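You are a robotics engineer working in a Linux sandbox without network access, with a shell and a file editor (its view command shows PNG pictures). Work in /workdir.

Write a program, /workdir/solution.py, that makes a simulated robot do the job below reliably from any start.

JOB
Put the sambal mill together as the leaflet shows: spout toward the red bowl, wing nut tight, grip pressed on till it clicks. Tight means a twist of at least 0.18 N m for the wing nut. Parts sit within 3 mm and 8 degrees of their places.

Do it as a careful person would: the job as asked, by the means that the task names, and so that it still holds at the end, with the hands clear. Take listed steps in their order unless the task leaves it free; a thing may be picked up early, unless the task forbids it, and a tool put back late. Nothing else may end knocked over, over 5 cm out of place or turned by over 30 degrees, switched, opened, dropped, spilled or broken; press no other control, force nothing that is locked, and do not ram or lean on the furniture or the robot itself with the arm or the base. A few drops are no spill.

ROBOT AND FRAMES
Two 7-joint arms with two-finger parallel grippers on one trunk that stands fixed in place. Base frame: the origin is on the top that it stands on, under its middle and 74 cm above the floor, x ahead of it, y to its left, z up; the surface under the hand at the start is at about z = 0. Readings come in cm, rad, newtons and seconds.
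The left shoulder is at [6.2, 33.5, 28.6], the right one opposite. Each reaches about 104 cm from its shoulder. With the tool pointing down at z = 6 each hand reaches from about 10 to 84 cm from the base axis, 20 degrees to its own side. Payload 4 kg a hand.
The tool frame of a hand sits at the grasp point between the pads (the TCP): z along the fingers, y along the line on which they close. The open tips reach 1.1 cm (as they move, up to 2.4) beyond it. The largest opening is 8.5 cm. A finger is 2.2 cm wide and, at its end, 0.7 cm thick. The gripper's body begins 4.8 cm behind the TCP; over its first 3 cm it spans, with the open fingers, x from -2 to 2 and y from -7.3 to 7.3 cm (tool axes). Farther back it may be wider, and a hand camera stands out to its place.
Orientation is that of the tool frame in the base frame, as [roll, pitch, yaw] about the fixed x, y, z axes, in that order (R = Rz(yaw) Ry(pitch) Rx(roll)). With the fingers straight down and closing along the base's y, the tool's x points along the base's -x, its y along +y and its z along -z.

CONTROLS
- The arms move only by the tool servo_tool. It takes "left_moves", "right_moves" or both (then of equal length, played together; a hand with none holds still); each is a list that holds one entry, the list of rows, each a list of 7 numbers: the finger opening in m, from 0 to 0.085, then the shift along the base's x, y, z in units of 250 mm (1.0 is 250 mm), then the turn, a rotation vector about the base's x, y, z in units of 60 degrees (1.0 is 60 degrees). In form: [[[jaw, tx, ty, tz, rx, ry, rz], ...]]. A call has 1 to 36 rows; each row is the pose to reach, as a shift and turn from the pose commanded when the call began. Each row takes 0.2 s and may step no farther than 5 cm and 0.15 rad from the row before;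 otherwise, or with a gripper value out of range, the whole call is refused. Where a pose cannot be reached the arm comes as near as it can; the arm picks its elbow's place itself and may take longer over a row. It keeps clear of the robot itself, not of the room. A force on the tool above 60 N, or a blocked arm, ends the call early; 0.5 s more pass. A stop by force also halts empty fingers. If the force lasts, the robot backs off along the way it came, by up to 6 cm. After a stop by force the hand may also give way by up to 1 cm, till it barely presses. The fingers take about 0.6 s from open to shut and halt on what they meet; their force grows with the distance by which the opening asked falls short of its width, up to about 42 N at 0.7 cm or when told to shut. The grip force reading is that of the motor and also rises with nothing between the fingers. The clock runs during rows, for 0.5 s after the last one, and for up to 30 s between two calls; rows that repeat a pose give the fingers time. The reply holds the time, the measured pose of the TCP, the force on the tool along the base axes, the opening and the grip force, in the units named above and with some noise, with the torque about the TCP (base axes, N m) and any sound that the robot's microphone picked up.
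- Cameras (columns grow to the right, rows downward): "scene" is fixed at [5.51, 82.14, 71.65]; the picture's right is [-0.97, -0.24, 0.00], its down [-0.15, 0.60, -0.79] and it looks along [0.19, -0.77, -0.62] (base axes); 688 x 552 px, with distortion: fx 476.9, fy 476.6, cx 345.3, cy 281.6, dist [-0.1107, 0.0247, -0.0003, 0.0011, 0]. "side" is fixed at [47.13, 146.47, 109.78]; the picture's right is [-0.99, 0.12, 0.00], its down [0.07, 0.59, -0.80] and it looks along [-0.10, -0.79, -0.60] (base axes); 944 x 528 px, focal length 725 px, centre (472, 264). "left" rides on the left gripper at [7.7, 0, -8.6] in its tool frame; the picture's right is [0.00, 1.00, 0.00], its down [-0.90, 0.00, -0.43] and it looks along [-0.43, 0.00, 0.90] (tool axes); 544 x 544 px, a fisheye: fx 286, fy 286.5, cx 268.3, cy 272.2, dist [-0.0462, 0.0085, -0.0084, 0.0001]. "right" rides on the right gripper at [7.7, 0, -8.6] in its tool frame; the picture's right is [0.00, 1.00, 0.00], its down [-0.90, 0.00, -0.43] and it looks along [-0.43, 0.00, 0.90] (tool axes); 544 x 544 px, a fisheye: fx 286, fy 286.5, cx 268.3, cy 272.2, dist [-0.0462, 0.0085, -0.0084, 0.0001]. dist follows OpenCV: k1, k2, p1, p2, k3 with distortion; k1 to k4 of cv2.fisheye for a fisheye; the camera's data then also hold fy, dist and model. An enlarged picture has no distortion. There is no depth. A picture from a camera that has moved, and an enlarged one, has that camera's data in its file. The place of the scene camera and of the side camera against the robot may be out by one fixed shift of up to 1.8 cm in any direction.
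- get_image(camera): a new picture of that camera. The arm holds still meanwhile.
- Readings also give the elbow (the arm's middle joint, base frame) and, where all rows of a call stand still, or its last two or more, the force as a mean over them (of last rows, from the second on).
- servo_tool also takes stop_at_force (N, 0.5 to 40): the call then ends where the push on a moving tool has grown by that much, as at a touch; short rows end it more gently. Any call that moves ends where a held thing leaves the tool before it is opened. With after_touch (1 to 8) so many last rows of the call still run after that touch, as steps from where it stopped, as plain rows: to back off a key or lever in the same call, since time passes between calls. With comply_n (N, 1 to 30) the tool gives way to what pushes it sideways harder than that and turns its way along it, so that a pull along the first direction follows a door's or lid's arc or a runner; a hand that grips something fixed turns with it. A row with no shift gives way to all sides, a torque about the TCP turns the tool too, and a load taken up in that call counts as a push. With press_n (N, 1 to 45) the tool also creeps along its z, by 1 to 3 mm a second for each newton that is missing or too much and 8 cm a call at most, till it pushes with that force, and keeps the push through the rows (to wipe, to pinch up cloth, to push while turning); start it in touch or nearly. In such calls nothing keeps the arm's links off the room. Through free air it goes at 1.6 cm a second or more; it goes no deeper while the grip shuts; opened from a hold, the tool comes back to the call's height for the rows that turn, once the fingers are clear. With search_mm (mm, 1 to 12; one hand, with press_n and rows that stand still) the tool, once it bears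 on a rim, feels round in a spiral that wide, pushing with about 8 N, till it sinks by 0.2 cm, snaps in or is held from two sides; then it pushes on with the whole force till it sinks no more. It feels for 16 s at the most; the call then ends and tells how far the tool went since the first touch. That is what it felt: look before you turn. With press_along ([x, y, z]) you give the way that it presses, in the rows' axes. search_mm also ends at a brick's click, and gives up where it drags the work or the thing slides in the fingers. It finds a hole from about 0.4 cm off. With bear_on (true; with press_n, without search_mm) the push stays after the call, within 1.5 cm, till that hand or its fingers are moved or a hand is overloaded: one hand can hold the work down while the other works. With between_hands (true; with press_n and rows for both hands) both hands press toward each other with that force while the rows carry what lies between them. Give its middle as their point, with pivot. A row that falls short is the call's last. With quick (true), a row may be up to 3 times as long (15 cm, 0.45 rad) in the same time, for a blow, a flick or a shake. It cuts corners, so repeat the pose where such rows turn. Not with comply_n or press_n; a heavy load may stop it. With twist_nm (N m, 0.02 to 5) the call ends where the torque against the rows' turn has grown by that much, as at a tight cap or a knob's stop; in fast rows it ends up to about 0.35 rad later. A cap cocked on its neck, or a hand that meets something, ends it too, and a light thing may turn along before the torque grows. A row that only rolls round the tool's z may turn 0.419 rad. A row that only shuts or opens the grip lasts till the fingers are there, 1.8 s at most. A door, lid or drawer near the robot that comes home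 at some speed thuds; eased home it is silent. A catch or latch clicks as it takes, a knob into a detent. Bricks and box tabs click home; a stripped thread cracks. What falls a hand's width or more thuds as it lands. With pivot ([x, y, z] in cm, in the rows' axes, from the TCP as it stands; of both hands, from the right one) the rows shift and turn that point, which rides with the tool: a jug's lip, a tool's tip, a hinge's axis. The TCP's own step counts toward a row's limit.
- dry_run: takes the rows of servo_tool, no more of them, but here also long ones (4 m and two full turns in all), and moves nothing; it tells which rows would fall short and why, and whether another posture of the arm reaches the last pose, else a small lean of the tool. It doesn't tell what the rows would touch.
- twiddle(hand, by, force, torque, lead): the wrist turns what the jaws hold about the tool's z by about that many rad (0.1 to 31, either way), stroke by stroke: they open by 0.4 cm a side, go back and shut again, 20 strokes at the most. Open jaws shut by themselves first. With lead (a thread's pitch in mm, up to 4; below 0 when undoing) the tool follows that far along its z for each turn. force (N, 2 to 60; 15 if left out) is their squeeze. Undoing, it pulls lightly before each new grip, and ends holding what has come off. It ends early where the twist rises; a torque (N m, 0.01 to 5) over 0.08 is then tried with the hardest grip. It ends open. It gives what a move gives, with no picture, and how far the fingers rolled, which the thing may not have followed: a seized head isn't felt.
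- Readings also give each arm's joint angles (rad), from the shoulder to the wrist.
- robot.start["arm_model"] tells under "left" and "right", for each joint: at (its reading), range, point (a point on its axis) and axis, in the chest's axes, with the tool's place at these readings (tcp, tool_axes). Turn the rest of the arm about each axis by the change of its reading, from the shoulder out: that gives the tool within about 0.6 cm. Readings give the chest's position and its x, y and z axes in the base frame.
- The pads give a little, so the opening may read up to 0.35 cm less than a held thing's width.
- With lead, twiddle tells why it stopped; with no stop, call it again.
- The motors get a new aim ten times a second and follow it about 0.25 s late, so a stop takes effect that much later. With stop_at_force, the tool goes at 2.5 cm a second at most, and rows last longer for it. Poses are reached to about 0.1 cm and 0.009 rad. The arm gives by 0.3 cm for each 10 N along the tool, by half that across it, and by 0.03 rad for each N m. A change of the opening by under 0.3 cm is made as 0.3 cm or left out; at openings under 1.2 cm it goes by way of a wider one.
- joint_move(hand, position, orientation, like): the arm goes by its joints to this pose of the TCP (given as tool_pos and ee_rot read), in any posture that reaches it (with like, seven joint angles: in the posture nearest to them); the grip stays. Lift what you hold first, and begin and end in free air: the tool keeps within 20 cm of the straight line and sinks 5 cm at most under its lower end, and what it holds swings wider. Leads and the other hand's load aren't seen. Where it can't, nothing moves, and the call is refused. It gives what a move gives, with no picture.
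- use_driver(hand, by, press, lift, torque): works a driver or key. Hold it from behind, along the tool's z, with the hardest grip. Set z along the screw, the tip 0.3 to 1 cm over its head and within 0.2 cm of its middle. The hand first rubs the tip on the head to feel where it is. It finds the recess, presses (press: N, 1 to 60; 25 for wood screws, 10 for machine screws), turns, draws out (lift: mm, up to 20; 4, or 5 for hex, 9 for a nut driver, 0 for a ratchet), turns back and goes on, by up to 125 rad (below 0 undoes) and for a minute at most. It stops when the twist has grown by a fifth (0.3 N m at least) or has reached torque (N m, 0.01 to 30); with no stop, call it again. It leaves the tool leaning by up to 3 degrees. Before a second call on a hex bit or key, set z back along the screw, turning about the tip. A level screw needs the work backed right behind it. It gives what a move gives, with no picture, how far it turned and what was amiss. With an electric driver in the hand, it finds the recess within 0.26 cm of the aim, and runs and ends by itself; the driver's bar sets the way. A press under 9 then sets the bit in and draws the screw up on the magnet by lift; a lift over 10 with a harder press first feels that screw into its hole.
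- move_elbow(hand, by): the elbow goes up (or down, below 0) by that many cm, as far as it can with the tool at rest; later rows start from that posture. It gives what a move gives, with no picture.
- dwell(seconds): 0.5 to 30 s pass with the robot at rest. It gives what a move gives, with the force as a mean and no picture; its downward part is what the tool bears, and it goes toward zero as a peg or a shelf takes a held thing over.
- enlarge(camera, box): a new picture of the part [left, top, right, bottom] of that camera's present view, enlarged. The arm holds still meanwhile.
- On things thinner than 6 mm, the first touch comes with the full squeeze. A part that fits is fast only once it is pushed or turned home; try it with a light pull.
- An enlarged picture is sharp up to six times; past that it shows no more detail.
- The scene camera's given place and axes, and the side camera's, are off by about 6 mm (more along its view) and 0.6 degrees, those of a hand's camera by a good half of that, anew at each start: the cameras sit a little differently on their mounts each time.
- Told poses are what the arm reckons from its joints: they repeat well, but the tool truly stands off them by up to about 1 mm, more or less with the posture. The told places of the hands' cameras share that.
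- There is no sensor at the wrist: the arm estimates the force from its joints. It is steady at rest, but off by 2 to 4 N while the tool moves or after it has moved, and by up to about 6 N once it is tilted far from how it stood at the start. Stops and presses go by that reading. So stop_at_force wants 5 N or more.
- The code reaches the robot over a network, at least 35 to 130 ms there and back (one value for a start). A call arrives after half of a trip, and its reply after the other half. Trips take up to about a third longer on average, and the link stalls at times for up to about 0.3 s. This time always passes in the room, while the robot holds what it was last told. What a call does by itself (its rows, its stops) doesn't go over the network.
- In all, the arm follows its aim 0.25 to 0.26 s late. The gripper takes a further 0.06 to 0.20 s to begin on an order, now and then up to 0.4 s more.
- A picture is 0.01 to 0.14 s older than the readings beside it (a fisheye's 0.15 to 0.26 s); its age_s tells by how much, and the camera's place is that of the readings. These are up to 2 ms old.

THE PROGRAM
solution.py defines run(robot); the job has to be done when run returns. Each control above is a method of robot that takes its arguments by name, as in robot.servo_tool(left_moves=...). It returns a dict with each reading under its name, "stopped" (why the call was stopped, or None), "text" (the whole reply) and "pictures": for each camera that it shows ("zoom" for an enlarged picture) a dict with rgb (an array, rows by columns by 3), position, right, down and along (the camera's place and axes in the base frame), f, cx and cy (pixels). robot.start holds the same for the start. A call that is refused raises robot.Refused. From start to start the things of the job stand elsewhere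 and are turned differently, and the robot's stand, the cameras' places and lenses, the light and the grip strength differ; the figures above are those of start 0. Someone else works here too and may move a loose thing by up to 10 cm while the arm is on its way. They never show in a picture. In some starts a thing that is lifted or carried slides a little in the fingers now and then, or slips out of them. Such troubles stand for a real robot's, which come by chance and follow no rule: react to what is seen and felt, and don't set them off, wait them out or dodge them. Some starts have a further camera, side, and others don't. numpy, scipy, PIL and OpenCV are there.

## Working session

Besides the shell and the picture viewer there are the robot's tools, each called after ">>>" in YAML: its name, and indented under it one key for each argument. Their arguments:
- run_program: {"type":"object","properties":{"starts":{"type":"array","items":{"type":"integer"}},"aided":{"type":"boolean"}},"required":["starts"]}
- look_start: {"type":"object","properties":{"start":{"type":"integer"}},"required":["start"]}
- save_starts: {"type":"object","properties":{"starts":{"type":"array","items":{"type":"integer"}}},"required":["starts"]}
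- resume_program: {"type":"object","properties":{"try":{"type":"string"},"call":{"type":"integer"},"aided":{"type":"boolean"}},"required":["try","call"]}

Start 0 reads:
clock: 0.0
left_tool_pos: [34.96, 13.89, 42.15]
left_ee_rot: [3.141, 0.0, 3.14]
left_wrist_force: [0.0, 0.0, 0.0]
left_moment: [0.0, 0.0, 0.0]
left_width: 8.53
left_finger_force: 0.1
left_joint angles: [0.286, 0.093, -0.332, 1.4, 0.03, 1.653, 2.529]
left_elbow: [9.71, 32.5, 70.49]
right_tool_pos: [34.84, -14.2, 43.71]
right_ee_rot: [3.142, 0.0, 3.141]
right_wrist_force: [0.0, 0.0, 0.0]
right_moment: [0.0, 0.0, 0.0]
right_width: 8.53
right_finger_force: 0.1
right_joint angles: [0.51, 0.08, -0.073, 1.36, 0.005, 1.702, 2.56]
right_elbow: [9.09, -31.93, 70.52]
chest position: [-0.01, 0.0, 28.57]
chest axes: [[1.0, -0.0004, 0.0], [0.0004, 1.0, 0.0], [0.0, 0.0, 1.0]]
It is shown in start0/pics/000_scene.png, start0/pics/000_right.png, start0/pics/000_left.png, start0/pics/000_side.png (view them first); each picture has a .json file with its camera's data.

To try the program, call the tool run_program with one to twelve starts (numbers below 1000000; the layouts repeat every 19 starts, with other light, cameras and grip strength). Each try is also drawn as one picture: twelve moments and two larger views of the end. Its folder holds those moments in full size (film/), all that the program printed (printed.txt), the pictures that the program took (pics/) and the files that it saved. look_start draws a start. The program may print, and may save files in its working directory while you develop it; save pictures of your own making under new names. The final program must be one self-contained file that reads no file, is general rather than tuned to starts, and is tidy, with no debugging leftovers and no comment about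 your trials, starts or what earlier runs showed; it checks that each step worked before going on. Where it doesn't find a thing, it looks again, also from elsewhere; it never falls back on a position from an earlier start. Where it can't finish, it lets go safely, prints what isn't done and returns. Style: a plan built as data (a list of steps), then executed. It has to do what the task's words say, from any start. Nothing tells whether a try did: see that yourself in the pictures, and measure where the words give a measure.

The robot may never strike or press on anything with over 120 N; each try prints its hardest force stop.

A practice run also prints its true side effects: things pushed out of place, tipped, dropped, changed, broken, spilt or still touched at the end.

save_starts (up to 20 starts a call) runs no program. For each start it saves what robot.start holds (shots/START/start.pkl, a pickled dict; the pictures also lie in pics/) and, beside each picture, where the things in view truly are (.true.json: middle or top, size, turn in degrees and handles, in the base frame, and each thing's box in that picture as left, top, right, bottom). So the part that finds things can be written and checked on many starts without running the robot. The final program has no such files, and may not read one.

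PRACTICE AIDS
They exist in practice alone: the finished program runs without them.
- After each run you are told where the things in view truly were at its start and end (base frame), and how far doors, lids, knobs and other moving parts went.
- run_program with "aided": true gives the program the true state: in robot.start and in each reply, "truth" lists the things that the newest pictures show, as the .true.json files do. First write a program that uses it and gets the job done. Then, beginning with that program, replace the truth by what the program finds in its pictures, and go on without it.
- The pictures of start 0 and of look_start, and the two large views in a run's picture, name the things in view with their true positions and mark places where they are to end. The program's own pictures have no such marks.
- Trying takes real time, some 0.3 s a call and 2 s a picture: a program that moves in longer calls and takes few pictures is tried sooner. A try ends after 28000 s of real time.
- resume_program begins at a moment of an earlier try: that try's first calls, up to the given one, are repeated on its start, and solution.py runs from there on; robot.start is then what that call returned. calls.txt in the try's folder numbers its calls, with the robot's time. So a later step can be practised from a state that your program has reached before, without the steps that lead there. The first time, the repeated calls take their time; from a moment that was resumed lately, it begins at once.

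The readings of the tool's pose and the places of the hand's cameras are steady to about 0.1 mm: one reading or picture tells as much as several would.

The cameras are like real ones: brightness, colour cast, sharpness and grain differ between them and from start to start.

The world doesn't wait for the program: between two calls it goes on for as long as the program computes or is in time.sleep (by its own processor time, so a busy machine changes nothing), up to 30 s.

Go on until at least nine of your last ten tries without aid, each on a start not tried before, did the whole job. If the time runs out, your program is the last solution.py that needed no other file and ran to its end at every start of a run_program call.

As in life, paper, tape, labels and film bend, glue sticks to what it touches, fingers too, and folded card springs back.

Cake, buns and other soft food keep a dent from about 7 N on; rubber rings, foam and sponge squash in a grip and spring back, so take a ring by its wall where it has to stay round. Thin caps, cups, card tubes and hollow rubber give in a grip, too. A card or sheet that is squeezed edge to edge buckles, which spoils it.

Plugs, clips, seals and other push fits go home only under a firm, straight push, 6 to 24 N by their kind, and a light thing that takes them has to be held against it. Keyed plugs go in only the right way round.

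```bash
cd /workdir; ls -laR . | head -50; nproc; free -g; python3 -c "import numpy, scipy, cv2, PIL; print(numpy.__version__, scipy.__version__, cv2.__version__, PIL.__version__)"; python3 --version; pip list 2>/dev/null
```

```text
.:
total 16
drwxr-xr-x  4 agent agent 4096 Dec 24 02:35 .
drwxr-xr-x 22 root  root  4096 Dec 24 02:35 ..
drwxr-xr-x  2 agent agent 4096 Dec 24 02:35 pics
drwxr-xr-x  3 agent agent 4096 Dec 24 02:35 start0

./pics:
total 8
drwxr-xr-x 2 agent agent 4096 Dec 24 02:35 .
drwxr-xr-x 4 agent agent 4096 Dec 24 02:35 ..

./start0:
total 12
drwxr-xr-x 3 agent agent 4096 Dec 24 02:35 .
drwxr-xr-x 4 agent agent 4096 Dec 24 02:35 ..
drwxr-xr-x 2 agent agent 4096 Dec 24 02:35 pics

./start0/pics:
total 1928
drwxr-xr-x 2 agent agent   4096 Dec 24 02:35 .
drwxr-xr-x 3 agent agent   4096 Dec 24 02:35 ..
-rw-r--r-- 1 agent agent    266 Jan  1  1970 000_left.json
-rw-r--r-- 1 agent agent 335899 Jan  1  1970 000_left.png
-rw-r--r-- 1 agent agent    267 Jan  1  1970 000_right.json
-rw-r--r-- 1 agent agent 392304 Jan  1  1970 000_right.png
-rw-r--r-- 1 agent agent    274 Jan  1  1970 000_scene.json
-rw-r--r-- 1 agent agent 582474 Jan  1  1970 000_scene.png
-rw-r--r-- 1 agent agent    196 Jan  1  1970 000_side.json
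-rw-r--r-- 1 agent agent 629864 Jan  1  1970 000_side.png
2
               total        used        free      shared  buff/cache   available
Mem:               3           0           3           0           0           3
Swap:              0           0           0
2.3.5 1.16.1 4.12.0 12.3.0
Python 3.13.15
```

View /workdir/start0/pics/000_scene.png

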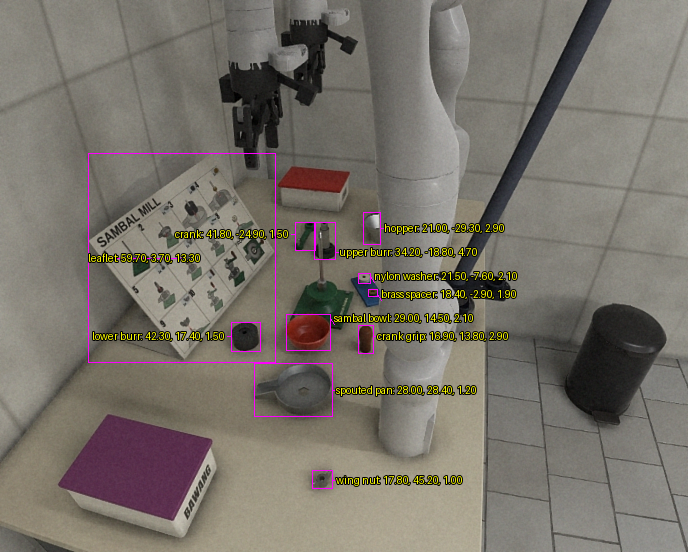

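View /workdir/start0/pics/000_right.png

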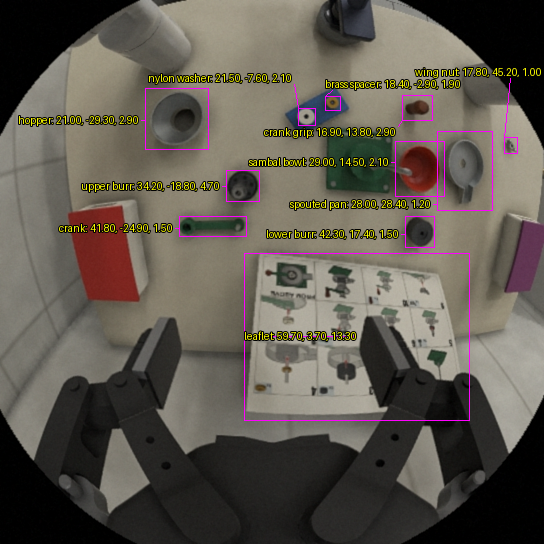

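View /workdir/start0/pics/000_left.png

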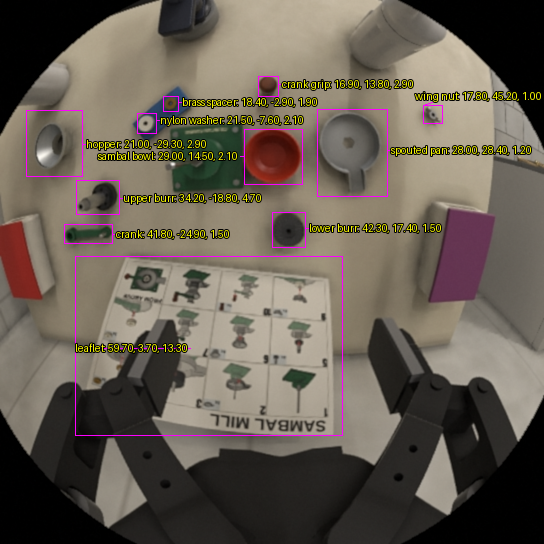

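View /workdir/start0/pics/000_side.png

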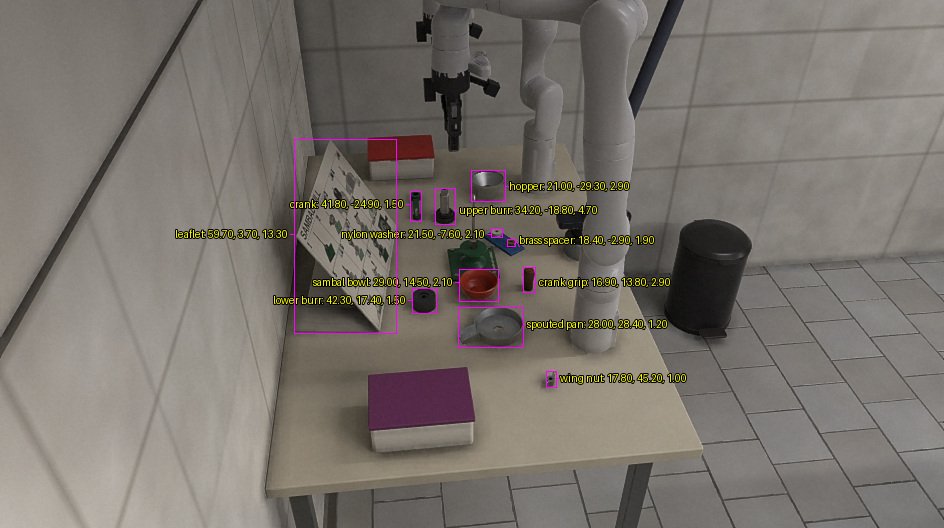

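>>> save_starts:
  starts: [0,1,2,3,4,5,6,7,8,9,10,11,12,13,14,15,16,17,18]

```text
shots/0: start.pkl, pics/000_scene.true.json, pics/000_right.true.json, pics/000_left.true.json, pics/000_side.true.json
shots/1: start.pkl, pics/000_scene.true.json, pics/000_right.true.json, pics/000_left.true.json, pics/000_side.true.json
shots/2: start.pkl, pics/000_scene.true.json, pics/000_right.true.json, pics/000_left.true.json, pics/000_side.true.json
shots/3: start.pkl, pics/000_scene.true.json, pics/000_right.true.json, pics/000_left.true.json, pics/000_side.true.json
shots/4: start.pkl, pics/000_scene.true.json, pics/000_right.true.json, pics/000_left.true.json, pics/000_side.true.json
shots/5: start.pkl, pics/000_scene.true.json, pics/000_right.true.json, pics/000_left.true.json, pics/000_side.true.json
shots/6: start.pkl, pics/000_scene.true.json, pics/000_right.true.json, pics/000_left.true.json, pics/000_side.true.json
shots/7: start.pkl, pics/000_scene.true.json, pics/000_right.true.json, pics/000_left.true.json, pics/000_side.true.json
shots/8: start.pkl, pics/000_scene.true.json, pics/000_right.true.json, pics/000_left.true.json, pics/000_side.true.json
shots/9: start.pkl, pics/000_scene.true.json, pics/000_right.true.json, pics/000_left.true.json, pics/000_side.true.json
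shots/10: start.pkl, pics/000_scene.true.json, pics/000_right.true.json, pics/000_left.true.json, pics/000_side.true.json
shots/11: start.pkl, pics/000_scene.true.json, pics/000_right.true.json, pics/000_left.true.json, pics/000_side.true.json
shots/12: start.pkl, pics/000_scene.true.json, pics/000_right.true.json, pics/000_left.true.json, pics/000_side.true.json
shots/13: start.pkl, pics/000_scene.true.json, pics/000_right.true.json, pics/000_left.true.json, pics/000_side.true.json
shots/14: start.pkl, pics/000_scene.true.json, pics/000_right.true.json, pics/000_left.true.json, pics/000_side.true.json
shots/15: start.pkl, pics/000_scene.true.json, pics/000_right.true.json, pics/000_left.true.json, pics/000_side.true.json
shots/16: start.pkl, pics/000_scene.true.json, pics/000_right.true.json, pics/000_left.true.json, pics/000_side.true.json
shots/17: start.pkl, pics/000_scene.true.json, pics/000_right.true.json, pics/000_left.true.json, pics/000_side.true.json
shots/18: start.pkl, pics/000_scene.true.json, pics/000_right.true.json, pics/000_left.true.json, pics/000_side.true.json
```

```bash
cd /workdir; cat start0/pics/*.json; echo; ls -R shots | head -40; df -h .
```

```text
{"position": [27.21, 13.84, 50.7], "right": [0.0014, 1.0, 0.0006], "down": [0.9025, -0.0015, 0.4307], "along": [0.4307, -0.0, -0.9025], "f": 286.0, "cx": 268.3, "cy": 272.2, "fy": 286.5, "dist": [-0.0462, 0.0085, -0.0084, 0.0001], "model": "fisheye", "age_s": 0.183}{"position": [27.07, -14.25, 52.33], "right": [0.0, 1.0, 0.0007], "down": [0.9026, -0.0003, 0.4304], "along": [0.4304, 0.0006, -0.9026], "f": 286.0, "cx": 268.3, "cy": 272.2, "fy": 286.5, "dist": [-0.0462, 0.0085, -0.0084, 0.0001], "model": "fisheye", "age_s": 0.204}{"position": [5.51, 82.14, 71.65], "right": [-0.9718, -0.2357, 0.0],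 "down": [-0.1453, 0.5992, -0.7873], "along": [0.1855, -0.7651, -0.6166], "f": 476.9, "cx": 345.3, "cy": 281.6, "fy": 476.6, "dist": [-0.1107, 0.0247, -0.0003, 0.0011, 0], "model": "radial", "age_s": 0.048}{"position": [47.13, 146.47, 109.78], "right": [-0.9925, 0.1226, 0.0], "down": [0.0735, 0.595, -0.8003], "along": [-0.0981, -0.7943, -0.5996], "f": 725.3, "cx": 472.0, "cy": 264.0, "age_s": 0.044}
shots:
0
1
10
11
12
13
14
15
16
17
18
2
3
4
5
6
7
8
9

shots/0:
pics
start.pkl

shots/0/pics:
000_left.json
000_left.png
000_left.true.json
000_right.json
000_right.png
000_right.true.json
000_scene.json
000_scene.png
000_scene.true.json
000_side.json
000_side.png
000_side.true.json

shots/1:
Filesystem      Size  Used Avail Use% Mounted on
/dev/vda        252G  1.5G   80G   2% /
```

```bash
cd /workdir; cat shots/0/pics/000_left.true.json; echo; python3 -c "
import pickle
s=pickle.load(open('shots/0/start.pkl','rb'))
for k,v in s.items():
    if k=='pictures':
        for c,p in v.items(): print(c,{a:(b if a!='rgb' else b.shape) for a,b in p.items()})
    else: print(k,v)
"
```

```text
{"time_s": 0.0, "things": [{"name": "spouted pan", "centre": [28.0, 28.4, 1.2], "size": [14.5, 10.6, 2.4], "yaw": -167.0, "tilt": 0, "foot_top_z": [0.0, 2.4], "box": [317, 109, 387, 196]}, {"name": "lower burr", "centre": [42.3, 17.4, 1.5], "size": [5.7, 5.7, 3.0], "yaw": 106.0, "tilt": 0, "foot_top_z": [0.0, 3.0], "box": [272, 212, 305, 247]}, {"name": "brass spacer", "centre": [18.4, -2.9, 1.9], "size": [2.3, 2.3, 0.6], "yaw": -57.0, "tilt": 0, "foot_top_z": [1.6, 2.2], "box": [163, 96, 178, 111]}, {"name": "upper burr", "centre": [34.2, -18.8, 4.7], "size": [5.7, 5.7, 9.4], "yaw": 162.0, "tilt": 0, "foot_top_z": [0.0, 9.4], "box": [76, 180, 119, 214]}, {"name": "hopper", "centre": [21.0,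 -29.3, 2.9], "size": [9.6, 9.6, 5.8], "yaw": -156.0, "tilt": 0, "foot_top_z": [0.0, 5.8], "box": [26, 110, 82, 176]}, {"name": "crank", "centre": [41.8, -24.9, 1.5], "size": [12.4, 2.9, 3.0], "yaw": 89.0, "tilt": 0, "foot_top_z": [0.0, 3.0], "box": [64, 224, 112, 243]}, {"name": "nylon washer", "centre": [21.5, -7.6, 2.1], "size": [3.0, 3.0, 0.9], "yaw": -57.0, "tilt": 0, "foot_top_z": [1.6, 2.5], "box": [137, 113, 156, 133]}, {"name": "wing nut", "centre": [17.8, 45.2, 1.0], "size": [4.0, 1.9, 2.1], "yaw": -128.0, "tilt": 0, "foot_top_z": [0.0, 2.1], "box": [423, 105, 442, 123]}, {"name": "crank grip", "centre": [16.9, 13.8, 2.9], "size": [3.0, 3.0, 5.8], "yaw": 19.0, "tilt": 0, "foot_top_z": [0.0, 5.8], "box": [258, 76, 278, 96]}, {"name": "sambal bowl", "centre": [29.0, 14.5, 2.1], "size": [9.2, 9.0, 4.1], "yaw": 180.0, "tilt": 0, "foot_top_z": [0.0, 4.1], "box": [244, 129, 302, 184]}, {"name": "leaflet", "centre": [59.7, 3.7, 13.3], "size": [42.0, 19.3, 26.5], "yaw": -97.0, "tilt": 0, "foot_top_z": [0.0, 26.5], "box": [75, 256, 342, 435]}]}
stopped None
text clock: 0.0
left_tool_pos: [34.96, 13.89, 42.15]
left_ee_rot: [3.141, 0.0, 3.14]
left_wrist_force: [0.0, 0.0, 0.0]
left_moment: [0.0, 0.0, 0.0]
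left_width: 8.53
left_finger_force: 0.1
left_joint angles: [0.286, 0.093, -0.332, 1.4, 0.03, 1.653, 2.529]
left_elbow: [9.71, 32.5, 70.49]
right_tool_pos: [34.84, -14.2, 43.71]
right_ee_rot: [3.142, 0.0, 3.141]
right_wrist_force: [0.0, 0.0, 0.0]
right_moment: [0.0, 0.0, 0.0]
right_width: 8.53
right_finger_force: 0.1
right_joint angles: [0.51, 0.08, -0.073, 1.36, 0.005, 1.702, 2.56]
right_elbow: [9.09, -31.93, 70.52]
chest position: [-0.01, 0.0, 28.57]
chest axes: [[1.0, -0.0004, 0.0], [0.0004, 1.0, 0.0], [0.0, 0.0, 1.0]]
clock 0.0
left_tool_pos [34.96, 13.89, 42.15]
left_ee_rot [3.141, 0.0, 3.14]
left_wrist_force [0.0, 0.0, 0.0]
left_moment [0.0, 0.0, 0.0]
left_width 8.53
left_finger_force 0.1
left_joint angles [0.286, 0.093, -0.332, 1.4, 0.03, 1.653, 2.529]
left_elbow [9.71, 32.5, 70.49]
right_tool_pos [34.84, -14.2, 43.71]
right_ee_rot [3.142, 0.0, 3.141]
right_wrist_force [0.0, 0.0, 0.0]
right_moment [0.0, 0.0, 0.0]
right_width 8.53
right_finger_force 0.1
right_joint angles [0.51, 0.08, -0.073, 1.36, 0.005, 1.702, 2.56]
right_elbow [9.09, -31.93, 70.52]
chest position [-0.01, 0.0, 28.57]
chest axes [[1.0, -0.0004, 0.0], [0.0004, 1.0, 0.0], [0.0, 0.0, 1.0]]
scene {'position': array([ 5.51, 82.14, 71.65]), 'right': array([-0.9718, -0.2357,  0.    ]), 'down': array([-0.1453,  0.5992, -0.7873]), 'along': array([ 0.1855, -0.7651, -0.6166]), 'f': 476.9, 'cx': 345.3, 'cy': 281.6, 'fy': 476.6, 'dist': array([-0.1107,  0.0247, -0.0003,  0.0011,  0.    ]), 'model': 'radial', 'age_s': 0.048, 'rgb': (552, 688, 3)}
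right {'position': array([ 27.07, -14.25,  52.33]), 'right': array([0.e+00, 1.e+00, 7.e-04]), 'down': array([ 9.026e-01, -3.000e-04,  4.304e-01]), 'along': array([ 4.304e-01,  6.000e-04, -9.026e-01]), 'f': 286.0, 'cx': 268.3, 'cy': 272.2, 'fy': 286.5, 'dist': array([-0.0462,  0.0085, -0.0084,  0.0001]), 'model': 'fisheye', 'age_s': 0.204, 'rgb': (544, 544, 3)}
left {'position': array([27.21, 13.84, 50.7 ]), 'right': array([1.4e-03, 1.0e+00, 6.0e-04]), 'down': array([ 0.9025, -0.0015,  0.4307]), 'along': array([ 0.4307, -0.    , -0.9025]), 'f': 286.0, 'cx': 268.3, 'cy': 272.2, 'fy': 286.5, 'dist': array([-0.0462,  0.0085, -0.0084,  0.0001]), 'model': 'fisheye', 'age_s': 0.183, 'rgb': (544, 544, 3)}
side {'position': array([ 47.13, 146.47, 109.78]), 'right': array([-0.9925,  0.1226,  0.    ]), 'down': array([ 0.0735,  0.595 , -0.8003]), 'along': array([-0.0981, -0.7943, -0.5996]), 'f': 725.3, 'cx': 472.0, 'cy': 264.0, 'age_s': 0.044, 'rgb': (528, 944, 3)}
arm_model {'left': {'at': [0.28571, 0.09338, -0.33179, 1.40045, 0.03054, 1.65248, 2.52933], 'range': [[-3.05433, 3.05433], [-2.19911, 2.19911], [-3.05433, 3.05433], [0.03491, 2.53073], [-3.05433, 3.05433], [-2.04204, 2.04204], [-3.05433, 3.05433]], 'point': [[6.0, 33.0, -12.83], [6.15, 33.52, 0.0], [8.21, 33.57, 20.95], [9.73, 32.5, 41.92], [26.34, 20.02, 43.64], [34.96, 13.92, 44.51], [34.96, 13.91, 27.77]], 'axis': [[0.0, 0.0, -1.0], [0.2819, 0.9594, 0.0], [0.0894, -0.0263, 0.9956], [0.5777, 0.8157, -0.0304], [0.8148, -0.574, 0.082], [0.5759, 0.8175, 0.0], [0.0004, -0.0003, -1.0]], 'slides': [False, False, False, False, False, False, False], 'tcp': [34.96, 13.9, 13.56], 'tool_axes': [[-1.0, 0.0014, -0.0004], [0.0014, 1.0, -0.0003], [0.0004, -0.0003, -1.0]]}, 'right': {'at': [0.50929, 0.08011, -0.07278, 1.35926, 0.00593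, 1.70239, 2.5604], 'range': [[-3.05433, 3.05433], [-2.19911, 2.19911], [-3.05433, 3.05433], [0.03491, 2.53073], [-3.05433, 3.05433], [-2.04204, 2.04204], [-3.05433, 3.05433]], 'point': [[6.0, -33.0, -12.83], [6.26, -33.47, 0.0], [8.04, -33.21, 20.97], [9.16, -31.85, 41.95], [26.08, -19.98, 44.69], [34.85, -14.2, 46.08], [34.84, -14.19, 29.34]], 'axis': [[0.0, 0.0, 1.0], [-0.4875, 0.8731, 0.0], [-0.0698, -0.039, -0.9968], [-0.5496, 0.8354, 0.0058], [-0.8286, -0.5442, -0.1314], [-0.5489, 0.8359, -0.0001], [-0.0001, 0.0001, 1.0]], 'slides': [False, False, False, False, False, False, False], 'tcp': [34.84, -14.19, 15.13], 'tool_axes': [[-1.0, 0.0001, -0.0001], [0.0001, 1.0, -0.0001], [0.0001, -0.0001, -1.0]]}}
```

```bash
cd /workdir; python3 -c "
import json,glob
for i in range(19):
    d={}
    for f in glob.glob(f'shots/{i}/pics/*.true.json'):
        j=json.load(open(f))
        for t in (j if isinstance(j,list) else j.get('things',j)):
            d[t['name']]=t
    print(i)
    for k,t in sorted(d.items()): print('   ',{a:b for a,b in t.items() if a!='box'})
    if i>1: break
"
```

```text
0
    {'name': 'brass spacer', 'centre': [18.4, -2.9, 1.9], 'size': [2.3, 2.3, 0.6], 'yaw': -57.0, 'tilt': 0, 'foot_top_z': [1.6, 2.2]}
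    {'name': 'crank', 'centre': [41.8, -24.9, 1.5], 'size': [12.4, 2.9, 3.0], 'yaw': 89.0, 'tilt': 0, 'foot_top_z': [0.0, 3.0]}
    {'name': 'crank grip', 'centre': [16.9, 13.8, 2.9], 'size': [3.0, 3.0, 5.8], 'yaw': 19.0, 'tilt': 0, 'foot_top_z': [0.0, 5.8]}
    {'name': 'hopper', 'centre': [21.0, -29.3, 2.9], 'size': [9.6, 9.6, 5.8], 'yaw': -156.0, 'tilt': 0, 'foot_top_z': [0.0, 5.8]}
    {'name': 'leaflet', 'centre': [59.7, 3.7, 13.3], 'size': [42.0, 19.3, 26.5], 'yaw': -97.0, 'tilt': 0, 'foot_top_z': [0.0, 26.5]}
    {'name': 'lower burr', 'centre': [42.3, 17.4, 1.5], 'size': [5.7, 5.7, 3.0], 'yaw': 106.0, 'tilt': 0, 'foot_top_z': [0.0, 3.0]}
    {'name': 'nylon washer', 'centre': [21.5, -7.6, 2.1], 'size': [3.0, 3.0, 0.9], 'yaw': -57.0, 'tilt': 0, 'foot_top_z': [1.6, 2.5]}
    {'name': 'sambal bowl', 'centre': [29.0, 14.5, 2.1], 'size': [9.2, 9.0, 4.1], 'yaw': 180.0, 'tilt': 0, 'foot_top_z': [0.0, 4.1]}
    {'name': 'spouted pan', 'centre': [28.0, 28.4, 1.2], 'size': [14.5, 10.6, 2.4], 'yaw': -167.0, 'tilt': 0, 'foot_top_z': [0.0, 2.4]}
    {'name': 'upper burr', 'centre': [34.2, -18.8, 4.7], 'size': [5.7, 5.7, 9.4], 'yaw': 162.0, 'tilt': 0, 'foot_top_z': [0.0, 9.4]}
    {'name': 'wing nut', 'centre': [17.8, 45.2, 1.0], 'size': [4.0, 1.9, 2.1], 'yaw': -128.0, 'tilt': 0, 'foot_top_z': [0.0, 2.1]}
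1
    {'name': 'brass spacer', 'centre': [20.4, -2.6, 1.9], 'size': [2.3, 2.3, 0.6], 'yaw': -90.0, 'tilt': 0, 'foot_top_z': [1.6, 2.2]}
    {'name': 'crank', 'centre': [10.9, -4.7, 1.5], 'size': [12.4, 2.9, 3.0], 'yaw': -63.0, 'tilt': 0, 'foot_top_z': [0.0, 3.0]}
    {'name': 'crank grip', 'centre': [21.1, 57.8, 2.9], 'size': [3.0, 3.0, 5.8], 'yaw': 84.0, 'tilt': 0, 'foot_top_z': [0.0, 5.8]}
    {'name': 'hopper', 'centre': [34.4, -19.6, 2.9], 'size': [9.6, 9.6, 5.8], 'yaw': 39.0, 'tilt': 0, 'foot_top_z': [0.0, 5.8]}
    {'name': 'leaflet', 'centre': [61.6, 15.1, 13.3], 'size': [42.0, 19.3, 26.5], 'yaw': -87.0, 'tilt': 0, 'foot_top_z': [0.0, 26.5]}
    {'name': 'lower burr', 'centre': [21.5, 46.3, 1.5], 'size': [5.7, 5.7, 3.0], 'yaw': 98.0, 'tilt': 0, 'foot_top_z': [0.0, 3.0]}
    {'name': 'nylon washer', 'centre': [20.5, -8.2, 2.1], 'size': [3.0, 3.0, 0.9], 'yaw': -90.0, 'tilt': 0, 'foot_top_z': [1.6, 2.5]}
    {'name': 'spouted pan', 'centre': [38.4, 44.5, 1.2], 'size': [14.5, 10.6, 2.4], 'yaw': -75.0, 'tilt': 0, 'foot_top_z': [0.0, 2.4]}
    {'name': 'upper burr', 'centre': [17.3, -30.0, 4.7], 'size': [5.7, 5.7, 9.4], 'yaw': 86.0, 'tilt': 0, 'foot_top_z': [0.0, 9.4]}
    {'name': 'wing nut', 'centre': [9.8, 41.2, 1.0], 'size': [4.0, 1.9, 2.1], 'yaw': -63.0, 'tilt': 0, 'foot_top_z': [0.0, 2.1]}
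2
    {'name': 'brass spacer', 'centre': [25.7, -13.8, 1.9], 'size': [2.3, 2.3, 0.6], 'yaw': -104.0, 'tilt': 0, 'foot_top_z': [1.6, 2.2]}
    {'name': 'crank', 'centre': [11.2, 8.6, 1.5], 'size': [12.4, 2.9, 3.0], 'yaw': -99.0, 'tilt': 0, 'foot_top_z': [0.0, 3.0]}
    {'name': 'crank grip', 'centre': [19.6, 40.4, 2.9], 'size': [3.0, 3.0, 5.8], 'yaw': 141.0, 'tilt': 0, 'foot_top_z': [0.0, 5.8]}
    {'name': 'hopper', 'centre': [43.0, -21.7, 2.9], 'size': [9.6, 9.6, 5.8], 'yaw': 170.0, 'tilt': 0, 'foot_top_z': [0.0, 5.8]}
    {'name': 'lower burr', 'centre': [34.8, 39.8, 1.5], 'size': [5.7, 5.7, 3.0], 'yaw': -105.0, 'tilt': 0, 'foot_top_z': [0.0, 3.0]}
    {'name': 'nylon washer', 'centre': [24.4, -19.2, 2.1], 'size': [3.0, 3.0, 0.9], 'yaw': -104.0, 'tilt': 0, 'foot_top_z': [1.6, 2.5]}
    {'name': 'peg board', 'centre': [25.1, -16.5, 1.0], 'size': [11.0, 5.0, 2.0], 'yaw': -104.0, 'tilt': 0, 'foot_top_z': [0.0, 2.0]}
    {'name': 'sambal bowl', 'centre': [29.0, 14.5, 2.1], 'size': [9.2, 9.0, 4.1], 'yaw': 180.0, 'tilt': 0, 'foot_top_z': [0.0, 4.1]}
    {'name': 'spouted pan', 'centre': [43.2, 16.2, 1.2], 'size': [14.5, 10.6, 2.4], 'yaw': -91.0, 'tilt': 0, 'foot_top_z': [0.0, 2.4]}
    {'name': 'upper burr', 'centre': [11.3, -24.7, 4.7], 'size': [5.7, 5.7, 9.4], 'yaw': 89.0, 'tilt': 0, 'foot_top_z': [0.0, 9.4]}
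    {'name': 'wing nut', 'centre': [23.3, 25.7, 1.0], 'size': [4.0, 1.9, 2.1], 'yaw': -118.0, 'tilt': 0, 'foot_top_z': [0.0, 2.1]}
```

```bash
cd /workdir; python3 -c "
import json,glob,pickle
import numpy as np
from PIL import Image
names=set()
for i in range(19):
    d={}
    for f in glob.glob(f'shots/{i}/pics/*.true.json'):
        j=json.load(open(f))
        for t in j['things']:
            d[t['name']]=t
    s=pickle.load(open(f'shots/{i}/start.pkl','rb'))
    print(i, list(s['pictures']), s['left_tool_pos'],s['right_tool_pos'],s['chest position'], s['pictures']['scene']['position'])
    print('   ',' | '.join(f\"{k} {t['centre'][0]},{t['centre'][1]} y{t['yaw']:.0f}\" for k,t in sorted(d.items())))
    names|=set(d)
print(names)
for c in ['left','right','scene']:
  ims=[pickle.load(open(f'shots/{i}/start.pkl','rb'))['pictures'][c]['rgb'] for i in range(19)]
  for k in range(0,19,6):
    W=Image.new('RGB',(3*ims[0].shape[1],2*ims[0].shape[0]))
    for n,im in enumerate(ims[k:k+6]): W.paste(Image.fromarray(im),((n%3)*ims[0].shape[1],(n//3)*ims[0].shape[0]))
    W.save(f'pics/m_{c}_{k}.png')
"
```

```text
0 ['scene', 'right', 'left', 'side'] [34.96, 13.89, 42.15] [34.84, -14.2, 43.71] [-0.01, 0.0, 28.57] [ 5.51 82.14 71.65]
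    brass spacer 18.4,-2.9 y-57 | crank 41.8,-24.9 y89 | crank grip 16.9,13.8 y19 | hopper 21.0,-29.3 y-156 | leaflet 59.7,3.7 y-97 | lower burr 42.3,17.4 y106 | nylon washer 21.5,-7.6 y-57 | sambal bowl 29.0,14.5 y180 | spouted pan 28.0,28.4 y-167 | upper burr 34.2,-18.8 y162 | wing nut 17.8,45.2 y-128
1 ['scene', 'right', 'left', 'side'] [34.34, 42.12, 42.86] [45.99, -0.95, 40.52] [-0.01, -0.01, 28.57] [-30.    75.21  70.74]
    brass spacer 20.4,-2.6 y-90 | crank 10.9,-4.7 y-63 | crank grip 21.1,57.8 y84 | hopper 34.4,-19.6 y39 | leaflet 61.6,15.1 y-87 | lower burr 21.5,46.3 y98 | nylon washer 20.5,-8.2 y-90 | spouted pan 38.4,44.5 y-75 | upper burr 17.3,-30.0 y86 | wing nut 9.8,41.2 y-63
2 ['scene', 'right', 'left', 'side'] [32.69, 18.63, 45.52] [34.09, -15.9, 43.6] [-0.03, -0.01, 28.56] [58.17 49.52 94.52]
    brass spacer 25.7,-13.8 y-104 | crank 11.2,8.6 y-99 | crank grip 19.6,40.4 y141 | hopper 43.0,-21.7 y170 | lower burr 34.8,39.8 y-105 | nylon washer 24.4,-19.2 y-104 | peg board 25.1,-16.5 y-104 | sambal bowl 29.0,14.5 y180 | spouted pan 43.2,16.2 y-91 | upper burr 11.3,-24.7 y89 | wing nut 23.3,25.7 y-118
3 ['scene', 'right', 'left', 'side'] [34.91, 13.98, 42.11] [34.31, -15.35, 39.52] [0.0, -0.02, 28.57] [-54.56  51.62 121.9 ]
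    brass spacer 3.2,-10.7 y-79 | crank 37.3,-37.4 y50 | crank grip 5.0,22.9 y14 | hopper 24.9,-22.4 y25 | leaflet 50.7,-7.4 y-87 | lower burr 29.0,9.5 y-7 | nylon washer 4.2,-16.2 y-79 | sambal bowl 19.0,9.5 y180 | spouted pan 26.7,25.4 y157 | upper burr -5.5,-25.7 y102 | wing nut 9.8,9.2 y-68
4 ['scene', 'right', 'left', 'side'] [31.73, 33.3, 43.74] [45.95, 1.34, 38.93] [-0.01, -0.0, 28.57] [ -8.26 -21.72 101.39]
    brass spacer 21.9,-5.7 y-71 | crank 21.9,-19.8 y-175 | crank grip 11.3,60.0 y24 | hopper 51.1,-16.8 y-5 | leaflet 60.6,16.7 y-90 | lower burr 12.2,19.7 y-10 | nylon washer 23.7,-11.0 y-71 | sambal bowl 29.0,24.5 y180 | spouted pan 37.7,39.6 y-176 | upper burr 13.3,8.7 y-158 | wing nut 41.7,28.5 y-133
5 ['scene', 'right', 'left', 'side'] [36.79, 7.89, 41.52] [31.87, -20.04, 43.91] [-0.01, -0.0, 28.58] [-21.56  39.26  92.62]
    brass spacer 12.2,-17.1 y-101 | crank 30.8,-16.1 y167 | crank grip 12.7,25.8 y4 | hopper 30.4,-29.6 y23 | leaflet 55.1,-14.0 y-94 | lower burr 9.4,4.7 y-87 | nylon washer 11.1,-22.6 y-101 | sambal bowl 24.0,9.5 y180 | spouted pan 25.5,24.0 y-78 | upper burr -0.5,-13.9 y-154 | wing nut 11.3,12.5 y-27
6 ['scene', 'right', 'left', 'side'] [32.25, 19.36, 42.29] [36.86, -7.7, 36.73] [-0.03, -0.0, 28.59] [ 48.38 115.53  94.04]
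    brass spacer 16.5,-6.2 y-58 | crank 21.4,5.3 y-88 | crank grip 16.0,12.4 y17 | hopper 42.4,-19.4 y-69 | leaflet 60.9,10.3 y-89 | lower burr 5.6,20.5 y-98 | nylon washer 19.5,-11.0 y-58 | peg board 18.0,-8.6 y-58 | sambal bowl 29.0,19.5 y180 | spouted pan 35.0,40.6 y150 | upper burr 40.3,2.4 y-147 | wing nut 15.9,44.4 y-154
7 ['scene', 'right', 'left', 'side'] [31.13, 33.78, 43.64] [37.2, 5.77, 46.03] [-0.01, 0.01, 28.59] [ 34.62 101.89  80.57]
    brass spacer 24.1,9.3 y-115 | crank 12.8,-7.7 y163 | crank grip 18.3,56.5 y68 | hopper 36.2,8.4 y176 | leaflet 58.5,16.6 y-78 | lower burr 10.3,48.6 y164 | nylon washer 21.8,4.2 y-115 | sambal bowl 29.0,34.5 y180 | spouted pan 46.3,52.7 y61 | upper burr 7.0,11.6 y24 | wing nut 34.8,54.6 y94
8 ['scene', 'right', 'left', 'side'] [32.75, 18.58, 44.06] [36.17, -10.25, 36.82] [-0.0, 0.01, 28.57] [-121.04  109.93  156.46]
    brass spacer 15.3,-7.7 y-98 | crank 20.2,-30.6 y-99 | crank grip 0.0,14.9 y110 | hopper 44.3,-21.4 y177 | leaflet 51.5,15.2 y-75 | lower burr 17.4,13.7 y-170 | nylon washer 14.5,-13.2 y-98 | peg board 14.9,-10.4 y-98 | sambal bowl 29.0,14.5 y180 | spouted pan 25.6,29.5 y40 | upper burr 45.4,-34.8 y-68 | wing nut 30.1,46.1 y-52
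9 ['scene', 'right', 'left', 'side'] [28.44, 36.11, 47.54] [45.59, 5.96, 36.83] [-0.0, -0.01, 28.57] [-35.51 -37.86 111.52]
    brass spacer 10.6,11.4 y-100 | crank -3.3,17.8 y-112 | crank grip 5.5,68.5 y19 | hopper 21.7,3.6 y-62 | leaflet 48.2,18.6 y-90 | lower burr 32.8,26.1 y16 | nylon washer 9.6,5.9 y-100 | spouted pan 35.6,50.3 y-26 | upper burr 28.5,35.0 y172 | wing nut 17.9,54.1 y105
10 ['scene', 'right', 'left', 'side'] [35.07, 13.61, 46.24] [34.84, -14.17, 41.84] [0.01, -0.0, 28.59] [-22.19  43.12  92.84]
    brass spacer 17.9,-1.5 y-84 | crank 10.9,-18.9 y-116 | crank grip 17.2,4.8 y-11 | hopper 32.4,-26.9 y90 | leaflet 59.1,-4.3 y-88 | lower burr 41.3,6.2 y67 | nylon washer 18.5,-7.0 y-84 | sambal bowl 29.0,14.5 y180 | spouted pan 35.5,30.0 y97 | upper burr 41.9,-9.2 y-73 | wing nut 4.1,23.3 y-48
11 ['scene', 'right', 'left', 'side'] [46.01, -0.26, 40.23] [32.17, -32.87, 44.75] [-0.01, 0.0, 28.57] [-24.1   35.59  89.43]
    brass spacer 20.5,-14.5 y-81 | crank 16.8,-43.4 y-166 | crank grip 8.2,2.9 y-148 | hopper 38.2,-36.2 y37 | leaflet 55.1,-3.6 y-90 | lower burr 12.3,-4.8 y-85 | nylon washer 21.4,-20.0 y-81 | spouted pan 36.1,18.2 y-89 | upper burr 9.9,-23.0 y180 | wing nut 9.7,15.3 y149
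12 ['scene', 'right', 'left', 'side'] [35.86, 11.38, 40.81] [33.85, -16.54, 45.15] [0.01, -0.01, 28.59] [37.24 58.5  98.37]
    brass spacer 20.6,-12.7 y-87 | crank 14.4,-38.5 y-99 | crank grip 4.4,23.2 y110 | hopper 25.3,-29.4 y153 | leaflet 54.5,1.7 y-89 | lower burr 39.4,2.4 y-14 | nylon washer 20.9,-18.3 y-87 | sambal bowl 24.0,14.5 y180 | spouted pan 26.3,28.4 y-11 | upper burr -5.3,-12.4 y170 | wing nut 20.2,44.9 y85
13 ['scene', 'right', 'left', 'side'] [36.44, 9.16, 39.28] [31.97, -19.87, 42.21] [-0.0, 0.02, 28.58] [-59.33 127.16 106.48]
    brass spacer 14.9,-14.3 y-55 | crank 38.0,-9.8 y19 | crank grip 10.9,8.3 y117 | hopper 43.7,-27.0 y-6 | leaflet 60.7,4.6 y-89 | lower burr 6.3,16.0 y-166 | nylon washer 18.1,-18.9 y-55 | peg board 16.5,-16.6 y-55 | sambal bowl 29.0,14.5 y180 | spouted pan 35.0,32.8 y117 | upper burr 29.8,-25.6 y-63 | wing nut 23.1,41.5 y-161
14 ['scene', 'right', 'left', 'side'] [34.37, 15.33, 39.96] [33.91, -16.31, 43.61] [0.0, 0.01, 28.58] [47.8  69.22 83.67]
    brass spacer 3.1,-13.1 y-127 | crank -17.3,-24.0 y159 | crank grip 41.4,37.1 y-30 | hopper 19.9,-10.6 y143 | leaflet 44.5,-13.1 y-138 | lower burr 8.5,16.4 y104 | nylon washer -0.2,-17.6 y-127 | sambal bowl 23.7,11.0 y135 | spouted pan 33.6,2.6 y-145 | upper burr -17.7,-7.7 y109 | wing nut 39.5,30.2 y-99
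15 ['scene', 'right', 'left', 'side'] [45.87, 3.31, 36.78] [27.18, -26.0, 48.18] [0.0, 0.0, 28.58] [-25.91 -42.39 102.56]
    brass spacer 11.5,-13.2 y-119 | crank 21.9,-45.5 y158 | crank grip 8.6,-1.9 y-115 | hopper 23.0,-28.4 y-21 | leaflet 53.9,9.6 y-93 | lower burr 12.3,9.0 y-6 | nylon washer 8.8,-18.1 y-119 | sambal bowl 24.0,9.5 y180 | spouted pan 20.5,23.5 y-75 | upper burr 27.5,-14.3 y-85 | wing nut 24.8,38.4 y-144
16 ['scene', 'right', 'left', 'side'] [45.9, 2.14, 36.76] [38.36, -49.64, 41.16] [0.01, 0.0, 28.59] [26.77 65.84 74.45]
    brass spacer 16.3,-18.5 y-87 | crank 5.8,-44.3 y-26 | crank grip 10.4,15.1 y-81 | hopper 23.5,-41.7 y44 | leaflet 47.1,-15.6 y-103 | lower burr 3.6,-12.2 y-110 | nylon washer 16.5,-24.1 y-87 | sambal bowl 19.0,4.5 y180 | sealed chilli tub 35.0,-57.0 y-90 | spouted pan 34.2,19.7 y179 | upper burr 27.3,-28.1 y-89 | wing nut 12.6,20.5 y-180
17 ['scene', 'right', 'left', 'side'] [36.83, 7.63, 36.8] [30.43, -22.11, 42.74] [-0.0, -0.01, 28.55] [46.68 62.1  88.97]
    brass spacer 24.3,-20.1 y-108 | crank 10.8,-4.2 y70 | crank grip 10.0,12.0 y-169 | hopper 44.1,-30.7 y-112 | leaflet 56.6,6.2 y-90 | lower burr 21.8,34.2 y22 | nylon washer 22.6,-25.4 y-108 | peg board 23.4,-22.8 y-108 | sambal bowl 24.0,9.5 y180 | spouted pan 35.0,29.1 y-176 | upper burr 38.2,9.0 y-163 | wing nut 12.7,39.7 y-70
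18 ['scene', 'right', 'left', 'side'] [29.87, 45.41, 43.38] [45.76, 4.32, 36.86] [0.0, -0.0, 28.57] [-14.92 -37.11  94.19]
    brass spacer 24.3,10.8 y-90 | crank 16.1,-1.0 y-101 | crank grip 42.7,60.7 y-66 | hopper 23.7,-22.4 y15 | leaflet 60.5,24.7 y-86 | lower burr 40.6,33.3 y-104 | nylon washer 24.2,5.2 y-90 | peg board 24.3,8.0 y-90 | sambal bowl 29.0,34.5 y180 | spouted pan 30.6,47.7 y-5 | upper burr 32.0,8.8 y163 | wing nut 16.9,56.0 y-49
{'nylon washer', 'upper burr', 'crank', 'wing nut', 'sambal bowl', 'lower burr', 'spouted pan', 'peg board', 'brass spacer', 'leaflet', 'crank grip', 'sealed chilli tub', 'hopper'}
```

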